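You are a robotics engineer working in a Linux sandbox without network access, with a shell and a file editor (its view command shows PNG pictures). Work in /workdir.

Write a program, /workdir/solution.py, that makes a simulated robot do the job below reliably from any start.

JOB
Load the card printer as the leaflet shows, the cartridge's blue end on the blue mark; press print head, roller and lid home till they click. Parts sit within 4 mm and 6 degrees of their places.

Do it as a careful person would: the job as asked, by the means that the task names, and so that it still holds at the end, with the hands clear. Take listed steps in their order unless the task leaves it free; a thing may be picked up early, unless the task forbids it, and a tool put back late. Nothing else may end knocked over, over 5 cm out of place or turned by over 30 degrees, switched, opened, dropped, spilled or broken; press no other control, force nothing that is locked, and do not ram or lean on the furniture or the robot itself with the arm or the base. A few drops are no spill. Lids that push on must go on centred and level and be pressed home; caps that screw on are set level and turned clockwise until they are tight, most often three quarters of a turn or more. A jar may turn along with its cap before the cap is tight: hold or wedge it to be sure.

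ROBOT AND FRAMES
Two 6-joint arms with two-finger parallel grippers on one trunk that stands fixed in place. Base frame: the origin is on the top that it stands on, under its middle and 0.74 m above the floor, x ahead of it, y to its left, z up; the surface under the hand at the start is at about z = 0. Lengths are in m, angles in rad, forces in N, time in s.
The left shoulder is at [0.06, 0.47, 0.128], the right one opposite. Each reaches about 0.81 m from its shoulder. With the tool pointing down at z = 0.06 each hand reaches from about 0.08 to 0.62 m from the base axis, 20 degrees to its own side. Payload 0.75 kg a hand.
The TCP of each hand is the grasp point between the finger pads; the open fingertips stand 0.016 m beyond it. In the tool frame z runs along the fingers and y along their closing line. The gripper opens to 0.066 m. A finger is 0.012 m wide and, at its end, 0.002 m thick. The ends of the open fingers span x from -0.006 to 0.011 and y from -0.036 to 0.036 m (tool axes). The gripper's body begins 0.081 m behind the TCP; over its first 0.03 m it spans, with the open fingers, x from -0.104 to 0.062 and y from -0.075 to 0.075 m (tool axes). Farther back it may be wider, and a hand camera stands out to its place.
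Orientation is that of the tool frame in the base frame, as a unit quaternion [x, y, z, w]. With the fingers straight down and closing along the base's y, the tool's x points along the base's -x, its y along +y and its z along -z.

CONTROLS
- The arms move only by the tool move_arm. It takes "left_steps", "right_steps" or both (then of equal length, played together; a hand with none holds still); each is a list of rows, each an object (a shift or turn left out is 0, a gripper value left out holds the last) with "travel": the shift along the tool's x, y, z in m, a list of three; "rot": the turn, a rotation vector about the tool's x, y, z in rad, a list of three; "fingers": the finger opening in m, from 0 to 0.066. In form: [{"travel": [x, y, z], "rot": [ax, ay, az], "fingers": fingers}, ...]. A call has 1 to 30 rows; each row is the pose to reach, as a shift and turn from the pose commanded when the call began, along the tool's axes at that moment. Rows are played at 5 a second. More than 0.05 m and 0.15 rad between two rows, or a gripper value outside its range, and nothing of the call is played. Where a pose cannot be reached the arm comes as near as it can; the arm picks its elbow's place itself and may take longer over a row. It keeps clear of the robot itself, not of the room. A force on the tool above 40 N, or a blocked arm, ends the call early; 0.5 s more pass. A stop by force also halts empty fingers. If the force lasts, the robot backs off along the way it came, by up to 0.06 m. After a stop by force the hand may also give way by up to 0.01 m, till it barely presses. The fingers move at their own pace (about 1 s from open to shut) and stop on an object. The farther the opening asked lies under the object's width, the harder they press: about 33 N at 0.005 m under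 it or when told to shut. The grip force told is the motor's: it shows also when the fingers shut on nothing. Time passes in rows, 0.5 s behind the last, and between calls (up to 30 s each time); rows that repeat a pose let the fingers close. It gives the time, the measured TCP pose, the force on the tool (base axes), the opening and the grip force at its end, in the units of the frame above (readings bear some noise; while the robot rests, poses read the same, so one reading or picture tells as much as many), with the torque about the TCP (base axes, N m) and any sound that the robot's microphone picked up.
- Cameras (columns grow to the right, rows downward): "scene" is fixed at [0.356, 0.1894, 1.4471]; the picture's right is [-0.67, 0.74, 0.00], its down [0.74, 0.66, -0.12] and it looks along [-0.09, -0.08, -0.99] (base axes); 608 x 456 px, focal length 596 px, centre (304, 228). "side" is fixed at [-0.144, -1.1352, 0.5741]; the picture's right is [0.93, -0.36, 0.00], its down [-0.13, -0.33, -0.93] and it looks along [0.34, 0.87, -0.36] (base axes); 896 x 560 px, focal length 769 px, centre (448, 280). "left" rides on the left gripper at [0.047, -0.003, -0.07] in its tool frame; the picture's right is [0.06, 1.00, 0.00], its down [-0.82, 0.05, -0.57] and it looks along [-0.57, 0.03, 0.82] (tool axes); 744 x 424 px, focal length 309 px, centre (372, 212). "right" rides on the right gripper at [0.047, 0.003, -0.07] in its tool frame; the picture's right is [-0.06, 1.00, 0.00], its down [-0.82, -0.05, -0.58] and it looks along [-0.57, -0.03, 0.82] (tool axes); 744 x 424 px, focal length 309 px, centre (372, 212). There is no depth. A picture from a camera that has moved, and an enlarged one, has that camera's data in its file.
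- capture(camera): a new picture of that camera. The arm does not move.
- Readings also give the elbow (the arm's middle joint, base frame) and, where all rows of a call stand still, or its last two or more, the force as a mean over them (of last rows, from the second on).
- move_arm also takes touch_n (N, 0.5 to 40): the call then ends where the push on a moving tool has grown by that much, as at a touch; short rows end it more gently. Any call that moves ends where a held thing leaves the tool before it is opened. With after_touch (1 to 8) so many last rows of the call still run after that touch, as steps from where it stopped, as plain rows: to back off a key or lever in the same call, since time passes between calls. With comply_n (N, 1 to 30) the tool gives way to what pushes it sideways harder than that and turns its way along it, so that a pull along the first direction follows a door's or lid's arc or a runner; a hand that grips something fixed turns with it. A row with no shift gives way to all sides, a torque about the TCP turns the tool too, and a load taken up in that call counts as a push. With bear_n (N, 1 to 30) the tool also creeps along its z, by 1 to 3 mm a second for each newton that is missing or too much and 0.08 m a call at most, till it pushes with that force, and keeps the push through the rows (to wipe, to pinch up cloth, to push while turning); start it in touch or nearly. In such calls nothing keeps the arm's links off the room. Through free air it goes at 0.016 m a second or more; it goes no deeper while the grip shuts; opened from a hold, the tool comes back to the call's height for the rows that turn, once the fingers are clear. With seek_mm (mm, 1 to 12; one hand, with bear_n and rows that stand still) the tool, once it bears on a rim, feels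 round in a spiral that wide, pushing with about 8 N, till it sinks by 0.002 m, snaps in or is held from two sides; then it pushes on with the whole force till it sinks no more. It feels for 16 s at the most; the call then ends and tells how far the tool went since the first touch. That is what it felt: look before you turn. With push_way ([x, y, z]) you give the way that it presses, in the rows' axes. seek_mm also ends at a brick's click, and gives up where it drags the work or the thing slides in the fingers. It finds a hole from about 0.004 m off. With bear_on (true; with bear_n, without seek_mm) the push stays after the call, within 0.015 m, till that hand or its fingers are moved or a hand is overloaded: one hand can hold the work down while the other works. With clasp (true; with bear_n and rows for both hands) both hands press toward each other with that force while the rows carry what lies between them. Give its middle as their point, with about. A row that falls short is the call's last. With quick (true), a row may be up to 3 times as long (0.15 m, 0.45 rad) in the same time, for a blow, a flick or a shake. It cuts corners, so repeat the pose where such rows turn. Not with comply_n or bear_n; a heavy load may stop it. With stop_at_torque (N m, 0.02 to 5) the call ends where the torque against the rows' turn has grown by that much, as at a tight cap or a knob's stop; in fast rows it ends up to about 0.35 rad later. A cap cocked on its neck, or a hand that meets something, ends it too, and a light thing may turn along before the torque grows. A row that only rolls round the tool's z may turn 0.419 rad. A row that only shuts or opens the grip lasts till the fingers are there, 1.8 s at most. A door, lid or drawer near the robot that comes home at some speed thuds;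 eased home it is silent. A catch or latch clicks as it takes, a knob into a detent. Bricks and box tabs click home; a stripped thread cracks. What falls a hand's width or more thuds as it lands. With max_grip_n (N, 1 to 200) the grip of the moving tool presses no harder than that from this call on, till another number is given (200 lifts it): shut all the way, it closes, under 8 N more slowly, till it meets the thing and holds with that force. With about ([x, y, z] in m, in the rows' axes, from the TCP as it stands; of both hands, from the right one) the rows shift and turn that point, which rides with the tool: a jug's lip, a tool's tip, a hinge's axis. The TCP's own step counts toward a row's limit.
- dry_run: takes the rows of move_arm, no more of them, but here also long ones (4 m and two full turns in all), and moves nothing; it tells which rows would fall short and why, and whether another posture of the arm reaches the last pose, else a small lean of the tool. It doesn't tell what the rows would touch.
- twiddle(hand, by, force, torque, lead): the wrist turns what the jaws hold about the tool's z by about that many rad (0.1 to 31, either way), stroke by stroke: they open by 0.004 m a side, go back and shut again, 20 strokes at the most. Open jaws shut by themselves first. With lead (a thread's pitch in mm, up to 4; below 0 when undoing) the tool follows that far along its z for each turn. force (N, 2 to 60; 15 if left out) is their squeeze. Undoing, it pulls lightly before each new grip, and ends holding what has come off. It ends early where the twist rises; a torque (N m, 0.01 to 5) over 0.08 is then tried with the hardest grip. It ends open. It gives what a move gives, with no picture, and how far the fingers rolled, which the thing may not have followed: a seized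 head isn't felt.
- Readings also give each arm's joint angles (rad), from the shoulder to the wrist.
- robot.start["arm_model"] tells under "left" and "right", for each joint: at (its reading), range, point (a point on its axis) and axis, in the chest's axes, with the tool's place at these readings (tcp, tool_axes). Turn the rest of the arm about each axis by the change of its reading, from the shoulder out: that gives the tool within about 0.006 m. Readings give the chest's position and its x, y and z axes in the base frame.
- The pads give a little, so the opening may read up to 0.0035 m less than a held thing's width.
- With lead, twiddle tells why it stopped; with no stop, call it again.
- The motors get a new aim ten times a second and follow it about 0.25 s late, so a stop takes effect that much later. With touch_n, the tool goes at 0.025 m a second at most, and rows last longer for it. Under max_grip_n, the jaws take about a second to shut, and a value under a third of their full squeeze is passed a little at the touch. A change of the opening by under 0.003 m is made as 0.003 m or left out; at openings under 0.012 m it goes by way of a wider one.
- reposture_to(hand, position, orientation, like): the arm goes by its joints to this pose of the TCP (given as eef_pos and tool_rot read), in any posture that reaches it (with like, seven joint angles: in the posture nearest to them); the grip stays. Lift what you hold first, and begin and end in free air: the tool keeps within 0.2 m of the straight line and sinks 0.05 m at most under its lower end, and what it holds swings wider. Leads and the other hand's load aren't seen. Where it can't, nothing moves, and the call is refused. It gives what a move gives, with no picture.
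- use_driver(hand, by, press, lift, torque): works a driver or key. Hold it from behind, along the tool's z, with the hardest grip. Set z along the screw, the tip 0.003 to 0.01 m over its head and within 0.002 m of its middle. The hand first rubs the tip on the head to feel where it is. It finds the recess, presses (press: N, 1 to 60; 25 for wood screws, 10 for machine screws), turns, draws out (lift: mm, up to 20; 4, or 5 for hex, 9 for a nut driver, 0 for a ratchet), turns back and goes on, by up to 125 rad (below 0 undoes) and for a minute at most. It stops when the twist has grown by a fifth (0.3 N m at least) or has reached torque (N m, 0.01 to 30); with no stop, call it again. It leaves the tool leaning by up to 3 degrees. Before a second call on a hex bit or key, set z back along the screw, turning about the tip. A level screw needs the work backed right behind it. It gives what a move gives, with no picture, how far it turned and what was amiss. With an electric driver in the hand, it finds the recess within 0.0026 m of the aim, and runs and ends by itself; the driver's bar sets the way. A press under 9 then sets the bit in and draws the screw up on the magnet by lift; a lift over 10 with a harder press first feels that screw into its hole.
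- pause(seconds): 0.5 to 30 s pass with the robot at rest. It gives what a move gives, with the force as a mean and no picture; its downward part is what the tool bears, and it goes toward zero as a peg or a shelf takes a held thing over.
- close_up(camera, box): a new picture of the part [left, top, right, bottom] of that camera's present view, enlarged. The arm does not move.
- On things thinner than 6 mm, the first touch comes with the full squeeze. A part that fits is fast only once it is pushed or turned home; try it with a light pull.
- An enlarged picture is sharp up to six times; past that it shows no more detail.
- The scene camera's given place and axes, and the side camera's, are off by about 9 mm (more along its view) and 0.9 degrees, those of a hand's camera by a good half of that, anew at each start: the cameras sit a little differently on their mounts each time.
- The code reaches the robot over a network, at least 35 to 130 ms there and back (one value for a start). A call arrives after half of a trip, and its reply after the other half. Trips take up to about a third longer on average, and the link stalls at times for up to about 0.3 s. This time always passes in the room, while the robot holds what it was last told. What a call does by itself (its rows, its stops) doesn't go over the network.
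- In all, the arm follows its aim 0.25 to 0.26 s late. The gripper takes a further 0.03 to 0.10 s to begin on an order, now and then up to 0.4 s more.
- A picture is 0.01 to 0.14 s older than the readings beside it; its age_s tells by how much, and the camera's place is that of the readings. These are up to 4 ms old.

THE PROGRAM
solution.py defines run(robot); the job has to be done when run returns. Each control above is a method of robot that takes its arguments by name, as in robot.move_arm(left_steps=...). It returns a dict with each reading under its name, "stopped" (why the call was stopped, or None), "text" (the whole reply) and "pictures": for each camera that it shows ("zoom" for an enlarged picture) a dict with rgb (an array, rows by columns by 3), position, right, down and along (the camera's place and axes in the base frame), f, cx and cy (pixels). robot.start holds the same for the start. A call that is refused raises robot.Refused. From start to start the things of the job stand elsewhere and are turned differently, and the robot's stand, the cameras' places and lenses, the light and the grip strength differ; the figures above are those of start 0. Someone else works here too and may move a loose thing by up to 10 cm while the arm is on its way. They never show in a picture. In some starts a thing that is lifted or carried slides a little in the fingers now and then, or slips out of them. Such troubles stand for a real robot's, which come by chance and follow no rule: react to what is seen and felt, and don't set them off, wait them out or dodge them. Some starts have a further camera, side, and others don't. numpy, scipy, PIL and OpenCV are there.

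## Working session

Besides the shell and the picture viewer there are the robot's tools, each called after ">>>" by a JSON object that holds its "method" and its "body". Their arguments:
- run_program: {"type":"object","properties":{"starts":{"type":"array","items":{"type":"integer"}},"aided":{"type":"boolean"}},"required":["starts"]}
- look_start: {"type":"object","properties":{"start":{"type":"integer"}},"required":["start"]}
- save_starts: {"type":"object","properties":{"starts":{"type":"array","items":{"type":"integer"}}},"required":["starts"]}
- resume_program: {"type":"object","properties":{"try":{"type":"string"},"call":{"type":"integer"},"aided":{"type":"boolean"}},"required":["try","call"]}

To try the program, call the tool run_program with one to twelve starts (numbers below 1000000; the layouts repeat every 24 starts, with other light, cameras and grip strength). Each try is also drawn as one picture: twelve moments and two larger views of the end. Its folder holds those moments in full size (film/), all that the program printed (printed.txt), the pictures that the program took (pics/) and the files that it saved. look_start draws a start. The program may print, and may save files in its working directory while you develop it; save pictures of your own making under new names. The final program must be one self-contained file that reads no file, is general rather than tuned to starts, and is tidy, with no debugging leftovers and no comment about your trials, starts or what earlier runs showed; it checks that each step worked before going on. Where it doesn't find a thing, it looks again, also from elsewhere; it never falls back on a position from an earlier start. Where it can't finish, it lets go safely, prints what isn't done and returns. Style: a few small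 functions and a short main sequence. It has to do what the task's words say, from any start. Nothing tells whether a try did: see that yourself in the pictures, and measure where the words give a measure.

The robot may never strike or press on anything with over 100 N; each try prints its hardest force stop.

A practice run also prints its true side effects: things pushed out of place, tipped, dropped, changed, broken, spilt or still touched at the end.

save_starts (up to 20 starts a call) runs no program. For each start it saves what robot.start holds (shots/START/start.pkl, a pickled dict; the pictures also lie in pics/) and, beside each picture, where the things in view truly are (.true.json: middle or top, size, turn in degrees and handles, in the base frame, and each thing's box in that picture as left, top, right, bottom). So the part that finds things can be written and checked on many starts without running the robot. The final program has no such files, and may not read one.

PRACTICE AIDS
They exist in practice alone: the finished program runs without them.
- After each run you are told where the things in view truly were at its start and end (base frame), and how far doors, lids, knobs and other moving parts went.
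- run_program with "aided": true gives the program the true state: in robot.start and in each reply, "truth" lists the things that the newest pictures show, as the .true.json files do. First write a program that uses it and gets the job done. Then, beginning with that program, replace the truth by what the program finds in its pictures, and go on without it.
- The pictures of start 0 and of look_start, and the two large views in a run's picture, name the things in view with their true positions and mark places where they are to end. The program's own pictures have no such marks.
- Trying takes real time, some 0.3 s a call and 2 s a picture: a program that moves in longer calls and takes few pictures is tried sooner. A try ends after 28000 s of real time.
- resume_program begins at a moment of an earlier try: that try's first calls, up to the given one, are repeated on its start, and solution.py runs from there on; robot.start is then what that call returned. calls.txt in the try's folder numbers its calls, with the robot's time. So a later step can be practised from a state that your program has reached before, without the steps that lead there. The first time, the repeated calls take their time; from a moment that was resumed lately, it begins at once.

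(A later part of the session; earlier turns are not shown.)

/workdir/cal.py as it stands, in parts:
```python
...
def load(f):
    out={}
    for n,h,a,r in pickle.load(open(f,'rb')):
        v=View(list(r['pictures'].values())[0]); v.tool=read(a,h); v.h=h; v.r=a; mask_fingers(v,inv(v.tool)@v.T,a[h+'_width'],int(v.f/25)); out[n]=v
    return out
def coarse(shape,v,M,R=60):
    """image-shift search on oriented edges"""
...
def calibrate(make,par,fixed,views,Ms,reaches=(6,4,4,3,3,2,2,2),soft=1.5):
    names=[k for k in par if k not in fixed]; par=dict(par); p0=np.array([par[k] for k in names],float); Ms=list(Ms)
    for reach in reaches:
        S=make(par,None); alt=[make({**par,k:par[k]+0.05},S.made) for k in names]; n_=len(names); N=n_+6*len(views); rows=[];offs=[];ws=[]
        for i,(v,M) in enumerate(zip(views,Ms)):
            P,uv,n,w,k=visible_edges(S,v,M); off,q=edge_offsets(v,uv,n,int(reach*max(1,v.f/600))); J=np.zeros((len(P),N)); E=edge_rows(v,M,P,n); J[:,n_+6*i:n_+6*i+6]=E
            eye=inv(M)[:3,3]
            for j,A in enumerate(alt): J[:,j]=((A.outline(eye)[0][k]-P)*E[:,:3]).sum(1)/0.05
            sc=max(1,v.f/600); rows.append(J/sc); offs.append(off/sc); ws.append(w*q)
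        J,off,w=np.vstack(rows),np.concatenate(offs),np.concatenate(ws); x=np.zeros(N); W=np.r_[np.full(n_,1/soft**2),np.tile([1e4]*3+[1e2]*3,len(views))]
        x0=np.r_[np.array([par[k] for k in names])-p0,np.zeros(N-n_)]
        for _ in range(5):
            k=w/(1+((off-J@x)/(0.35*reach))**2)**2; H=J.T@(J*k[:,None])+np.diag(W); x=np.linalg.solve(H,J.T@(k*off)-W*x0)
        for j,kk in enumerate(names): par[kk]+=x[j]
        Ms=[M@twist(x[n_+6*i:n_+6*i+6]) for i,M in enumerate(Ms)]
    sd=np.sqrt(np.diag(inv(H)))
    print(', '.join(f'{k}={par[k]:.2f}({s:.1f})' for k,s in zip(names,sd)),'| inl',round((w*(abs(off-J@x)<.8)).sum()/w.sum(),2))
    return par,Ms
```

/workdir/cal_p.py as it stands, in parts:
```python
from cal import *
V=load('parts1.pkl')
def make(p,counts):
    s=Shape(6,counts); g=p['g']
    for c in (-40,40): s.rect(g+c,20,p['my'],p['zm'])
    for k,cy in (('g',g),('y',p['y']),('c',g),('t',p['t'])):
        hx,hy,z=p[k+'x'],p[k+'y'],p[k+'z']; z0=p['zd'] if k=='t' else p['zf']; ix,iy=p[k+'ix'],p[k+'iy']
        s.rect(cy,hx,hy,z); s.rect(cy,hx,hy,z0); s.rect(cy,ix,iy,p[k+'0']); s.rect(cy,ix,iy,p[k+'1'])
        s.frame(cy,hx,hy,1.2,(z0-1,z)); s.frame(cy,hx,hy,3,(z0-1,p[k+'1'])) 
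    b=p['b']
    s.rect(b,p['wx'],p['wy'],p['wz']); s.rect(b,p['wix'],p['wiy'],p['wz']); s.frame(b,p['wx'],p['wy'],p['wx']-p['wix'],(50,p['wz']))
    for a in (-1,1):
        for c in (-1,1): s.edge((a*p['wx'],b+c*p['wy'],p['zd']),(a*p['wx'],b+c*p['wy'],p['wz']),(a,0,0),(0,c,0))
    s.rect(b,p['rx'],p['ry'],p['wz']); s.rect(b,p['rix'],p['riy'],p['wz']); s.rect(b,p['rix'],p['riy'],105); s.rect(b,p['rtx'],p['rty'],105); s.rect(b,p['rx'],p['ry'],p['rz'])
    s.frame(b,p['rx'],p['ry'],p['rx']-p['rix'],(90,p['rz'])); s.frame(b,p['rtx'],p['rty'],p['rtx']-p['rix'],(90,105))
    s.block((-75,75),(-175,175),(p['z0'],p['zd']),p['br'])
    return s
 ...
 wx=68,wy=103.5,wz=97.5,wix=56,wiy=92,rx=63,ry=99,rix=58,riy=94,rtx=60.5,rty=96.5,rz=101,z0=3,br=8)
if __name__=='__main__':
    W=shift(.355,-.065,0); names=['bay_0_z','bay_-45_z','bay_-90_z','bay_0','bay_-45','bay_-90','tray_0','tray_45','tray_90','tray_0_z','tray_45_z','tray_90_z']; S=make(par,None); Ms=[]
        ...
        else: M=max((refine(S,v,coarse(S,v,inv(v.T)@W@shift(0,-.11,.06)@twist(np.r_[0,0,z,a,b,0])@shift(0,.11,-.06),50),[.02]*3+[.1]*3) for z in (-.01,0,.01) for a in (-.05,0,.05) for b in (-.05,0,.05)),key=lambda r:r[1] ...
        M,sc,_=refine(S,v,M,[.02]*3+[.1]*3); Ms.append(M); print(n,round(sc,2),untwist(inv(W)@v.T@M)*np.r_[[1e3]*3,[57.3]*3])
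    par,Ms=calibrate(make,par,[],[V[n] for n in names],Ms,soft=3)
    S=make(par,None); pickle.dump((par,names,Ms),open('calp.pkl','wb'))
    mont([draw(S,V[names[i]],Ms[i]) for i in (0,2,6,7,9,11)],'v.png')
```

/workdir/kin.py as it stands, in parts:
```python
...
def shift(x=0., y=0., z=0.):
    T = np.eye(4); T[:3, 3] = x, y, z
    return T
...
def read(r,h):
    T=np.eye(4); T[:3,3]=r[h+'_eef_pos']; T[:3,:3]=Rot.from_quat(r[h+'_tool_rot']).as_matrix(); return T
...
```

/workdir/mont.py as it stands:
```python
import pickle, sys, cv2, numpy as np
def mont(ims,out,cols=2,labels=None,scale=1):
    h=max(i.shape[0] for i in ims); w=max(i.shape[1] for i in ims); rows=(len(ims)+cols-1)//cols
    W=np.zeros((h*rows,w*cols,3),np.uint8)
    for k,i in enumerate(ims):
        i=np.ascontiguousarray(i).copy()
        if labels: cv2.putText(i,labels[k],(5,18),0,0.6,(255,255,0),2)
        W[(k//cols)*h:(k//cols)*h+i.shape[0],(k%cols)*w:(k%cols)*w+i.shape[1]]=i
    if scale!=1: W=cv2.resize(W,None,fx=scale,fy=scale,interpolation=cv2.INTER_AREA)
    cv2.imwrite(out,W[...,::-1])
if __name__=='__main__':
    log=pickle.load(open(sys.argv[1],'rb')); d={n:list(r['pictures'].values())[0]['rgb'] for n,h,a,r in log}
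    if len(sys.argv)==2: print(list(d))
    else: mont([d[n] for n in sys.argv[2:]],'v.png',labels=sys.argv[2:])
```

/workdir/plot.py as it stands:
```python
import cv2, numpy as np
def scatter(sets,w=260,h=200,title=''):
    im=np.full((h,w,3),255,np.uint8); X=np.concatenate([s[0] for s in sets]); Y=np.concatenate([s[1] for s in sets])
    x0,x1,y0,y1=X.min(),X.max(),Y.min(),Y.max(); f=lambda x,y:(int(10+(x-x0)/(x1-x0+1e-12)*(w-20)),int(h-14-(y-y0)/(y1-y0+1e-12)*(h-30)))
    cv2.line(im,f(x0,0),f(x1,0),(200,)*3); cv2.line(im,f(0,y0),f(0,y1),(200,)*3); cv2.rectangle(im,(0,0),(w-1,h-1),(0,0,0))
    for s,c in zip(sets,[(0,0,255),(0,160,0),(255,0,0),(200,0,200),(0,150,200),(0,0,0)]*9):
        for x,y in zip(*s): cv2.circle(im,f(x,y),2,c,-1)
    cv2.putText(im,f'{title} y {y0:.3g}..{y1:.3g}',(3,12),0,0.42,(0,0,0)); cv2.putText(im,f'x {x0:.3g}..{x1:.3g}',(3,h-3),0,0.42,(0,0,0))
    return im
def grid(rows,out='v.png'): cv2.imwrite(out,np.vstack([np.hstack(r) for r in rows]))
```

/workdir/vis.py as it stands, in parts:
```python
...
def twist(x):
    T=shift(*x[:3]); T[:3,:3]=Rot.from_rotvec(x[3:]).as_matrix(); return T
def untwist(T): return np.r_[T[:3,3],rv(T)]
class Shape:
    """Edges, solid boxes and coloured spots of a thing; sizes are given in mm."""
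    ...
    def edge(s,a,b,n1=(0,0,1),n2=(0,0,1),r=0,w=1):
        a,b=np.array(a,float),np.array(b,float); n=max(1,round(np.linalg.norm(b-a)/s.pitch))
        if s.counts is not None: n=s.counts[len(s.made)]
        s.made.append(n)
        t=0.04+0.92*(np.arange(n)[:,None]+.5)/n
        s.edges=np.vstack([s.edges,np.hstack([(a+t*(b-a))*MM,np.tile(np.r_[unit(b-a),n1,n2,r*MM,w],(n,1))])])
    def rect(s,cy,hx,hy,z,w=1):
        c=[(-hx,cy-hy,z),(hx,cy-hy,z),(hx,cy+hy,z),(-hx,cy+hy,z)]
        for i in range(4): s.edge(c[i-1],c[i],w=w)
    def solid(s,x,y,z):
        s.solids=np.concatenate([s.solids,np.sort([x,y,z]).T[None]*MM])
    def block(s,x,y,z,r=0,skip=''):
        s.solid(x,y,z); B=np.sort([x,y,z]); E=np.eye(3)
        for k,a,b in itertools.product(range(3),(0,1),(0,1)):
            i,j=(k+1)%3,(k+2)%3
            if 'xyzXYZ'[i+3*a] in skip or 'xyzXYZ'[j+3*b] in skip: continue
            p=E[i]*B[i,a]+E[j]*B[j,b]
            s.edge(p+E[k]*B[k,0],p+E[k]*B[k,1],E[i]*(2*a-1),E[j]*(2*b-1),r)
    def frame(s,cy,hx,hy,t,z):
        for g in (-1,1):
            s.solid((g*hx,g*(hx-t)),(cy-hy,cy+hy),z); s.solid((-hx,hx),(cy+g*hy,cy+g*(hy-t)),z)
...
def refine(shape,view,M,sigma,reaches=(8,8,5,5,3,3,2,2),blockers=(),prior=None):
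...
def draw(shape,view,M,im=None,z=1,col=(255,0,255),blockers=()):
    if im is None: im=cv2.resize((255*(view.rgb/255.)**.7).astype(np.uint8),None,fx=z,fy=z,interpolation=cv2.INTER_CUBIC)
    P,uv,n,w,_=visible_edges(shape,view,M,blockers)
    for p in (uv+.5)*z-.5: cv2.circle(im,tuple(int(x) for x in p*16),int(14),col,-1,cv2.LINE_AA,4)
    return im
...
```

View /workdir/v.png

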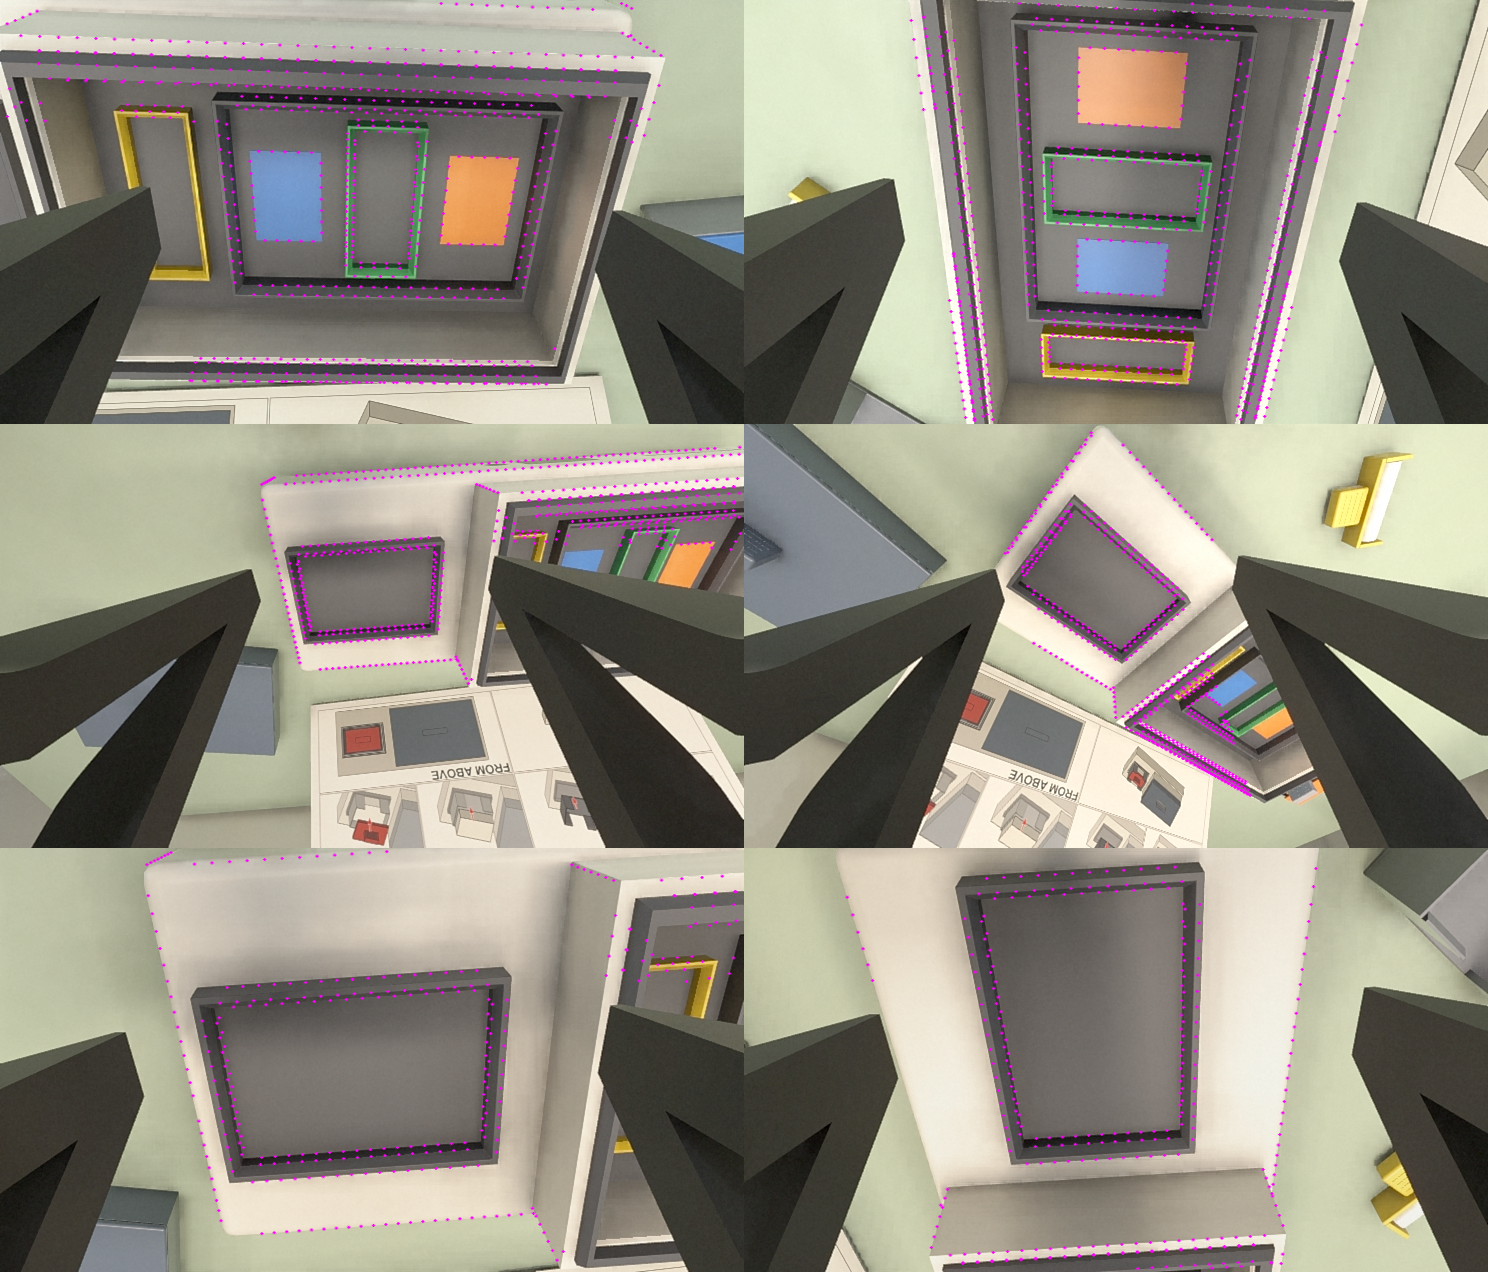

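```bash
cd /workdir; python3 - <<'E'
s=open('cal_p.py').read()
s=s.replace("s.rect(b,p['rtx'],p['rty'],105); s.rect(b,p['rx'],p['ry'],p['rz'])","s.rect(b,p['rx'],p['ry'],105)")
s=s.replace("(90,p['rz'])); s.frame(b,p['rtx'],p['rty'],p['rtx']-p['rix'],(90,105))","(90,105))")
i=s.index("par=dict("); j=s.index("if __name__")
s=s[:i]+"""par=dict(g=85,my=14,zm=61,y=-3,t=-110,zd=60,zf=60.6,b=65,gx=33.5,gy=15.5,gz=67.3,gix=30.5,giy=12.5,g0=60.6,g1=64.7,yx=36.5,yy=13.5,yz=67.6,yix=33.5,yiy=10.5,y0=60.6,y1=64.7,cx=41.6,cy=63.6,cz=72,cix=38.6,ciy=60.6,c0=60.6,c1=67.5,tx=35,ty=51,tz=72,tix=31.6,tiy=47.6,t0=60.6,t1=66,
 wx=68,wy=104,wz=98,wix=56,wiy=92,rx=62.5,ry=98.5,rix=58.5,riy=94.5,z0=2,br=7)
"""+s[j:]
s=s.replace("print(n,round(sc,2),untwist(inv(W)@v.T@M)*np.r_[[1e3]*3,[57.3]*3])","pass")
s=s.replace("soft=3)","reaches=(4,3,3,2,2,2,2),soft=1)").replace("mont([draw(S,V[names[i]],Ms[i]) for i in (0,2,6,7,9,11)],'v.png')","mont([draw(S,V[names[i]],Ms[i],z=2)[100:800,x:x+760] for i,x in ((0,650),(9,600))],'v.png')")
open('cal_p.py','w').write(s)
E
python3 cal_p.py; cp v.png v1.png
cat > cal_o.py <<'E'
from cal import *
import sys, json
V=load('parts1.pkl'); TR={t['name']:t for t in json.load(open('shots/1/pics/000_scene.true.json'))['things']}
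pm=lambda a:(-a,a)
def head(p,c):
    s=Shape(2.5,c); s.block(pm(12),pm(30),(0,p['zb']),p['rb']); s.block(pm(p['tx']),pm(p['ty']),(p['zb']-2,p['zt']),p['rt'],'z')
    for g in (-1,1):
        for i in range(3): y=p['f0']+i*p['fd']; s.block(pm(p['fx']),(g*(y-p['ft']),g*(y+p['ft'])),(p['zb'],p['fz']),0,'z')
    return s
def roller(p,c):
    s=Shape(2.5,c); s.block(pm(10),pm(33),(p['z1'],p['z2']),p['rb']); s.block(pm(p['tx']),pm(p['ty']),(p['z2']-2,p['zt']),p['rt'],'z')
    for g in (-1,1): s.block(pm(10),(g*p['ey'],g*33),(0,p['z1']),p['rb'])
    s.solid(pm(6.5),pm(30),(p['cz']-6.5,p['cz']+6.5))
    for a in (-1,1):
        for b in (-1,1): s.edge((a*p['cr'],-29,p['cz']+b*p['cr']),(a*p['cr'],29,p['cz']+b*p['cr']),(a,0,0),(0,0,b),p['cr'])
    return s
def cart(p,c):
    s=Shape(4,c)
    for g in (-1,1):
        s.block((g*p['wx'],g*38),pm(60),(0,p['z1']),p['r']); s.block(pm(p['px']),(g*p['py'],g*p['po']),(p['z1'],p['z2']),p['r'])
    s.block(pm(38),pm(p['by']),(p['z1'],p['z3']),p['r']); s.block(pm(p['tx']),pm(p['ty']),(p['z3']-2,p['zt']),p['rt'],'z'); s.solid(pm(31),pm(50),(20,35))
    return s
def weight(p,c):
    s=Shape(4,c); s.block(pm(42),pm(26),(0,p['z1']),p['r']); s.block(pm(p['tx']),pm(p['ty']),(p['z1']-2,p['zt']),p['rt'],'z'); return s
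def pack(p,c):
    s=Shape(4,c); s.block(pm(43),pm(p['y']),(0,p['z']),p['r']); return s
def lid(p,c):
    s=Shape(6,c); s.block(pm(104),pm(p['y']),(0,p['z1']),p['r']); s.block(pm(p['tx']),pm(p['ty']),(p['z1']-2,p['zt']),p['rt'],'z'); return s
def hopper(p,c):
    s=Shape(4,c); s.block(pm(47),pm(p['y']),(0,p['zf']),0,'xX')
    for g in (-1,1):
        s.block((g*p['ix'],g*47),pm(p['y']),(0,p['z']),0)
        for k in (-1,1): s.block((g*p['gx'],g*47),(k*p['iy'],k*p['y']),(0,p['z']),0,'xX'[g>0])
    return s
J=dict(head=(head,'print head',dict(zb=9,rb=.7,tx=6,ty=14,zt=29,rt=2,f0=19,fd=4.3,ft=.8,fx=11,fz=14)),
roller=(roller,'cleaning roller',dict(z1=21,z2=24,rb=.8,tx=6,ty=14,zt=44,rt=2,ey=30,cz=10.5,cr=8.5)),
cart=(cart,'ribbon cartridge',dict(wx=35,z1=38,z2=40,z3=41,r=.7,px=38,py=22,po=60,by=7,tx=18,ty=6,zt=62,rt=2)),
weight=(weight,'card weight',dict(z1=10,r=1.5,tx=18,ty=6,zt=34,rt=2)),pack=(pack,'blank card pack',dict(y=27,z=30,r=.5)),
lid=(lid,'printer lid',dict(y=68,z1=30,r=.3,tx=28,ty=6,zt=56,rt=2)),hopper=(hopper,'card hopper',dict(y=31,zf=3,ix=44,iy=28,z=56,gx=22)))
if __name__=='__main__':
  ims=[]; out={}
  for k in sys.argv[1:]:
    make,name,par=J[k]; t=TR[name]; yaw=np.radians(t['yaw']+(90 if k=='cart' else 0))
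    W=shift(*t['centre'])@rot(2,yaw)@(rot(1,np.pi/2) if t['tilt'] else np.eye(4))@shift(z=-t['size'][2]/2)
    names=[n for n in V if n.startswith(k) and n.endswith('z')]; S=make(par,None); Ms=[]
    for n in names:
        v=V[n]; M,sc,_=max((refine(S,v,coarse(S,v,inv(v.T)@shift(z=z)@W@twist(np.r_[0,0,0,a,b,0]),110),[.02]*3+[.06]*3,(12,12,8,8,5,5,3,3)) for z in (-.004,.003,.01) for a,b in ((0,0),(.04,0),(-.04,0),(0,.04),(0,-.04))),key=lambda r:r[1]); Ms.append(M)
    par,Ms=calibrate(make,par,[],[V[n] for n in names],Ms,reaches=(8,6,4,4,3,3,2,2),soft=2); S=make(par,None)
    for n,M in zip(names,Ms): E=V[n].T@M; print('  ',n,(E-W)[:3,3]*1e3,np.degrees(rv(E@inv(W))))
    ims+=[draw(S,V[names[i]],Ms[i])[:,60:660] for i in (0,1,-1)][:3]
  mont(ims,'v.png',3,scale=.9)
E
python3 cal_o.py head roller cart hopper; cp v.png v2.png;  python3 cal_o.py weight pack lid
```

```text
g=85.01(0.1), my=14.13(0.1), zm=60.87(0.2), y=-3.10(0.1), t=-110.37(0.1), zd=58.97(0.3), zf=60.70(0.2), b=65.04(0.1), gx=33.56(0.1), gy=15.11(0.1), gz=66.92(0.2), gix=30.47(0.1), giy=12.48(0.1), g0=60.50(0.4), g1=64.69(0.2), yx=36.57(0.1), yy=13.74(0.1), yz=67.87(0.2), yix=33.46(0.1), yiy=10.15(0.1), y0=60.81(0.3), y1=64.86(0.2), cx=41.08(0.1), cy=63.06(0.1), cz=71.63(0.1), cix=38.62(0.1), ciy=60.54(0.1), c0=60.60(1.0), c1=67.87(0.1), tx=34.90(0.1), ty=50.28(0.1), tz=72.27(0.2), tix=31.58(0.1), tiy=47.32(0.1), t0=60.15(0.2), t1=65.55(0.2), wx=68.00(0.1), wy=103.85(0.1), wz=98.04(0.1), wix=55.49(0.1), wiy=92.52(0.1), rx=61.71(0.1), ry=99.00(0.1), rix=57.72(0.1), riy=95.09(0.1), z0=2.44(0.7), br=7.66(0.4) | inl 0.79
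zb=9.08(0.2), rb=0.49(0.4), tx=6.28(0.2), ty=13.97(0.1), zt=28.63(0.1), rt=2.26(0.4), f0=19.05(0.1), fd=4.01(0.0), ft=0.77(0.0), fx=10.12(0.1), fz=14.33(0.1) | inl 0.86
   head_-7_z [-3.73 -9.73  4.96] [-2.78  4.69 -0.04]
   head_-52_z [-4.95 -8.65  5.49] [-1.05 -0.73 -1.2 ]
   head_-97_z [-3.14 -7.52  4.78] [-0.19 -1.42  0.08]
   head_38_z [ -4.29 -10.57   5.46] [-3.86 -0.49  0.08]
   head_83_z [ -3.31 -10.59   5.09] [-3.96 -1.12  0.11]
z1=20.45(0.1), z2=23.59(0.1), rb=2.00(0.2), tx=5.94(0.3), ty=13.59(0.1), zt=43.81(0.2), rt=0.50(0.6), ey=29.46(0.2), cz=10.11(0.1), cr=8.26(0.0) | inl 0.84
   roller_-40_z [-5.31 -9.57  0.27] [-2.99 -3.85  0.99]
   roller_-85_z [-5.26 -9.21  0.27] [-4.04 -5.11  0.72]
   roller_-130_z [-4.78 -8.73 -0.03] [-9.26 -1.19  1.05]
   roller_5_z [-6.32 -9.96  1.32] [-6.52 -1.11 -0.2 ]
wx=35.05(0.1), z1=37.90(0.4), z2=41.03(0.4), z3=40.91(0.4), r=0.86(0.3), px=37.99(0.1), py=22.09(0.1), po=58.12(0.1), by=7.03(0.1), tx=16.95(0.1), ty=6.08(0.1), zt=62.22(0.5), rt=2.08(0.5) | inl 0.84
   cart_7_z [ 2.95 -5.86  6.08] [-0.46 -1.11  0.71]
   cart_-40_z [ 3.63 -2.73  5.77] [ 0.41 -1.36  0.66]
   cart_-83_z [ 5.68 -0.12  4.17] [ 1.05 -1.92  0.66]
y=30.98(0.0), zf=2.75(0.3), ix=44.09(0.1), iy=27.80(0.1), z=55.41(0.4), gx=22.02(0.0) | inl 0.85
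   hopper_50_z [ 8.41 -6.91  7.48] [-0.91 -3.04  0.02]
   hopper_95_z [ 11.66 -10.51   5.38] [-1.17 -2.55  0.  ]
   hopper_140_z [ 15.17 -10.01  -0.15] [-1.93 -2.6  -0.07]
   hopper_5_z [ 7.08 -1.2   8.71] [-0.94 -3.27 -0.  ]
z1=9.86(0.4), r=1.53(0.4), tx=18.15(0.1), ty=5.93(0.1), zt=33.42(0.4), rt=2.01(0.4) | inl 0.93
   weight_0_z [ 2.99 -0.89  5.04] [0.27 0.17 0.19]
   weight_-45_z [3.72 1.13 3.2 ] [ 0.71 -1.67  0.11]
   weight_-90_z [4.24 2.8  2.82] [ 1.65 -1.79  0.28]
y=27.13(0.1), z=30.23(0.4), r=0.50(0.5) | inl 0.99
   pack_18_z [ -1.4  -11.71   4.33] [-1.58 -1.51  0.1 ]
   pack_-72_z [ 0.96 -7.58  4.71] [-0.65 -1.64  0.15]
y=68.30(0.2), z1=31.54(0.7), r=-1.06(1.2), tx=30.14(0.3), ty=6.32(0.2), zt=55.33(1.0), rt=2.53(0.8) | inl 0.96
   lid_-11_z [ -0.46 -14.24   6.29] [-3.26 -0.1  -0.98]
   lid_34_z [ -2.94 -18.15   0.96] [-3.1  -0.38 -0.95]
   lid_79_z [ -1.62 -19.22  -1.67] [-3.1   0.4  -1.17]
```

View /workdir/v1.png

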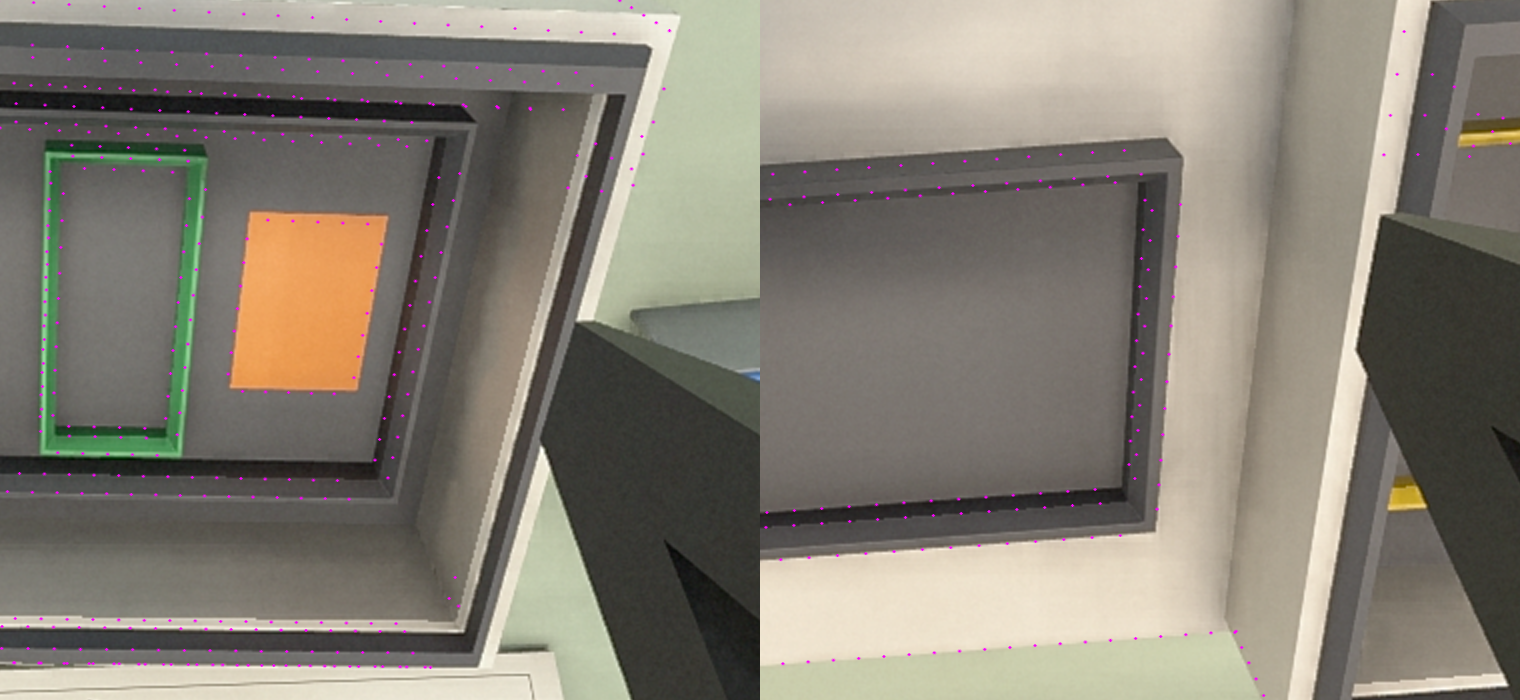

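View /workdir/v2.png

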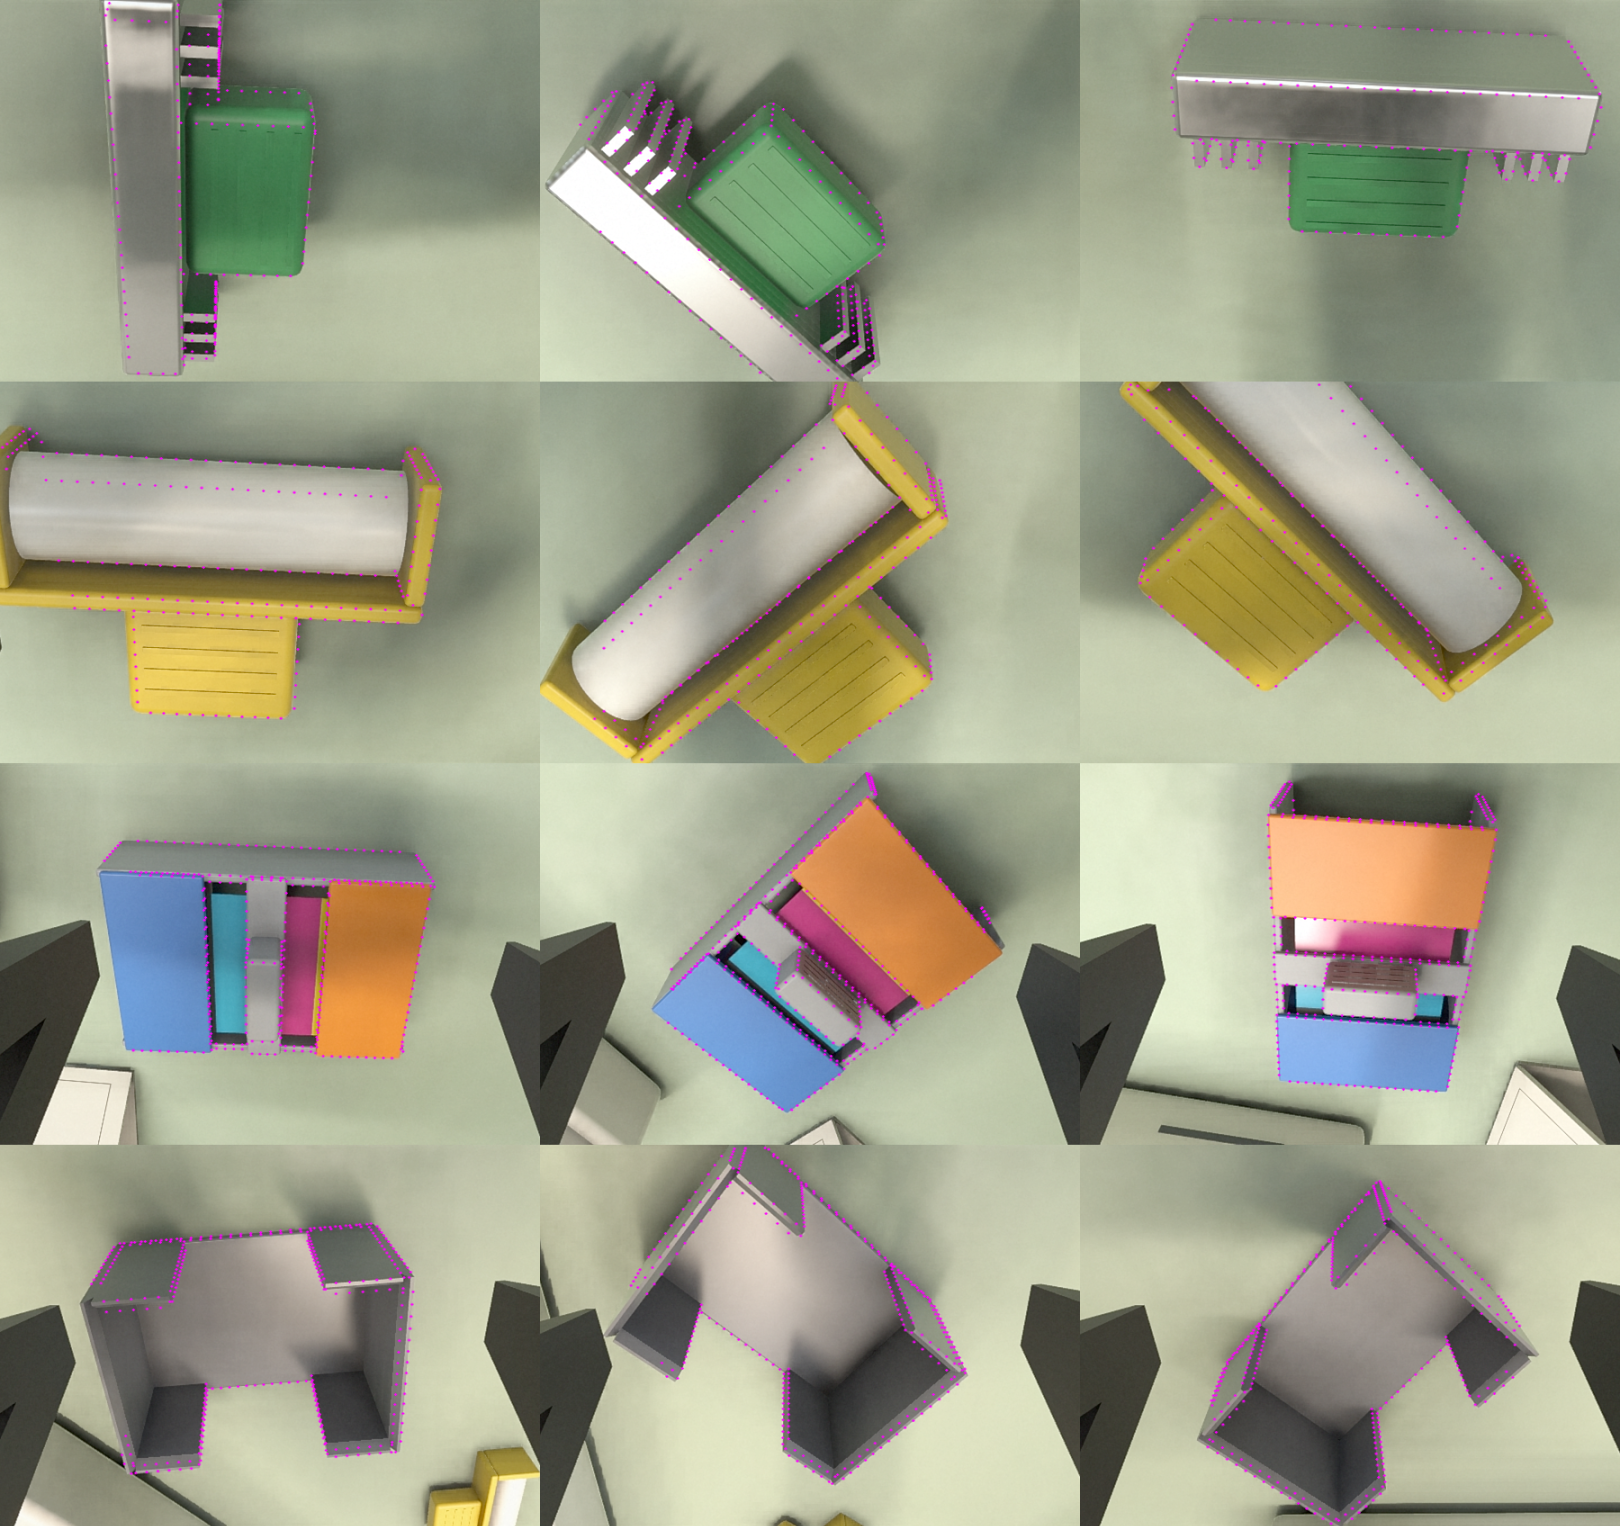

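```bash
cd /workdir
cat > col.py <<'E'
import pickle, json, glob
from vis import *
from plot import *
from mont import mont
np.set_printoptions(precision=2,suppress=True,linewidth=200)
spots={'ribbon cartridge':[('blue',(40,0,41)),('orange',(-40,0,41))],'blank card pack':[('white',(0,0,30))],'card weight':[('red',(0,0,15))],'printer lid':[('lid',(60,30,32))],'card hopper':[('hopper',(0,0,10))],'print head':[('green',(0,0,20))],'cleaning roller':[('yellow',(0,0,34))],'card printer':[('blue',(-45,0,61)),('orange',(-125,0,61)),('dark',(110,0,61)),('white',(110,55,60))]}
ims=[]
for s in range(12):
    d=pickle.load(open(f'shots/{s}/start.pkl','rb')); out=[]
    for cam in ('scene','left','right'):
        im=d['pictures'][cam]['rgb'].astype(float); R,G,B=im.reshape(-1,3).T; m=(G>R*1.04)&(G>B*1.1)&(G>70)&(G<1.5*R)
        out.append(np.median(im.reshape(-1,3)[m],0)); 
    print(s,' '.join(f'{o.round()} {o[0]/o[1]:.2f} {o[2]/o[1]:.2f} |' for o in out))
    ims.append(cv2.resize(d['pictures']['left']['rgb'],None,fx=.55,fy=.55,interpolation=cv2.INTER_AREA))
mont(ims,'v.png',4)
E
python3 col.py
```

```text
0 [127. 146. 123.] 0.87 0.84 | [116. 125.  99.] 0.93 0.79 | [141. 155. 127.] 0.91 0.82 |
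1 [157. 165. 138.] 0.95 0.84 | [164. 175. 141.] 0.94 0.81 | [139. 146. 115.] 0.95 0.79 |
2 [146. 159. 133.] 0.92 0.84 | [113. 132. 113.] 0.86 0.86 | [138. 151. 123.] 0.91 0.81 |
3 [140. 148. 118.] 0.95 0.80 | [144. 153. 120.] 0.94 0.78 | [140. 151. 124.] 0.93 0.82 |
4 [124. 132. 107.] 0.94 0.81 | [117. 131. 112.] 0.89 0.85 | [123. 146. 129.] 0.84 0.88 |
5 [142. 149. 121.] 0.95 0.81 | [182. 194. 156.] 0.94 0.80 | [125. 132. 104.] 0.95 0.79 |
6 [119. 127. 104.] 0.94 0.82 | [109. 122. 100.] 0.89 0.82 | [109. 115.  91.] 0.95 0.79 |
7 [139. 152. 130.] 0.91 0.86 | [115. 127. 106.] 0.91 0.83 | [121. 133. 111.] 0.91 0.83 |
8 [134. 150. 129.] 0.89 0.86 | [131. 145. 119.] 0.90 0.82 | [127. 145. 123.] 0.88 0.85 |
9 [138. 148. 123.] 0.93 0.83 | [131. 141. 114.] 0.93 0.81 | [139. 152. 126.] 0.91 0.83 |
10 [126. 133. 108.] 0.95 0.81 | [134. 149. 123.] 0.90 0.83 | [126. 138. 115.] 0.91 0.83 |
11 [117. 131. 112.] 0.89 0.85 | [127. 143. 119.] 0.89 0.83 | [135. 150. 129.] 0.90 0.86 |
```

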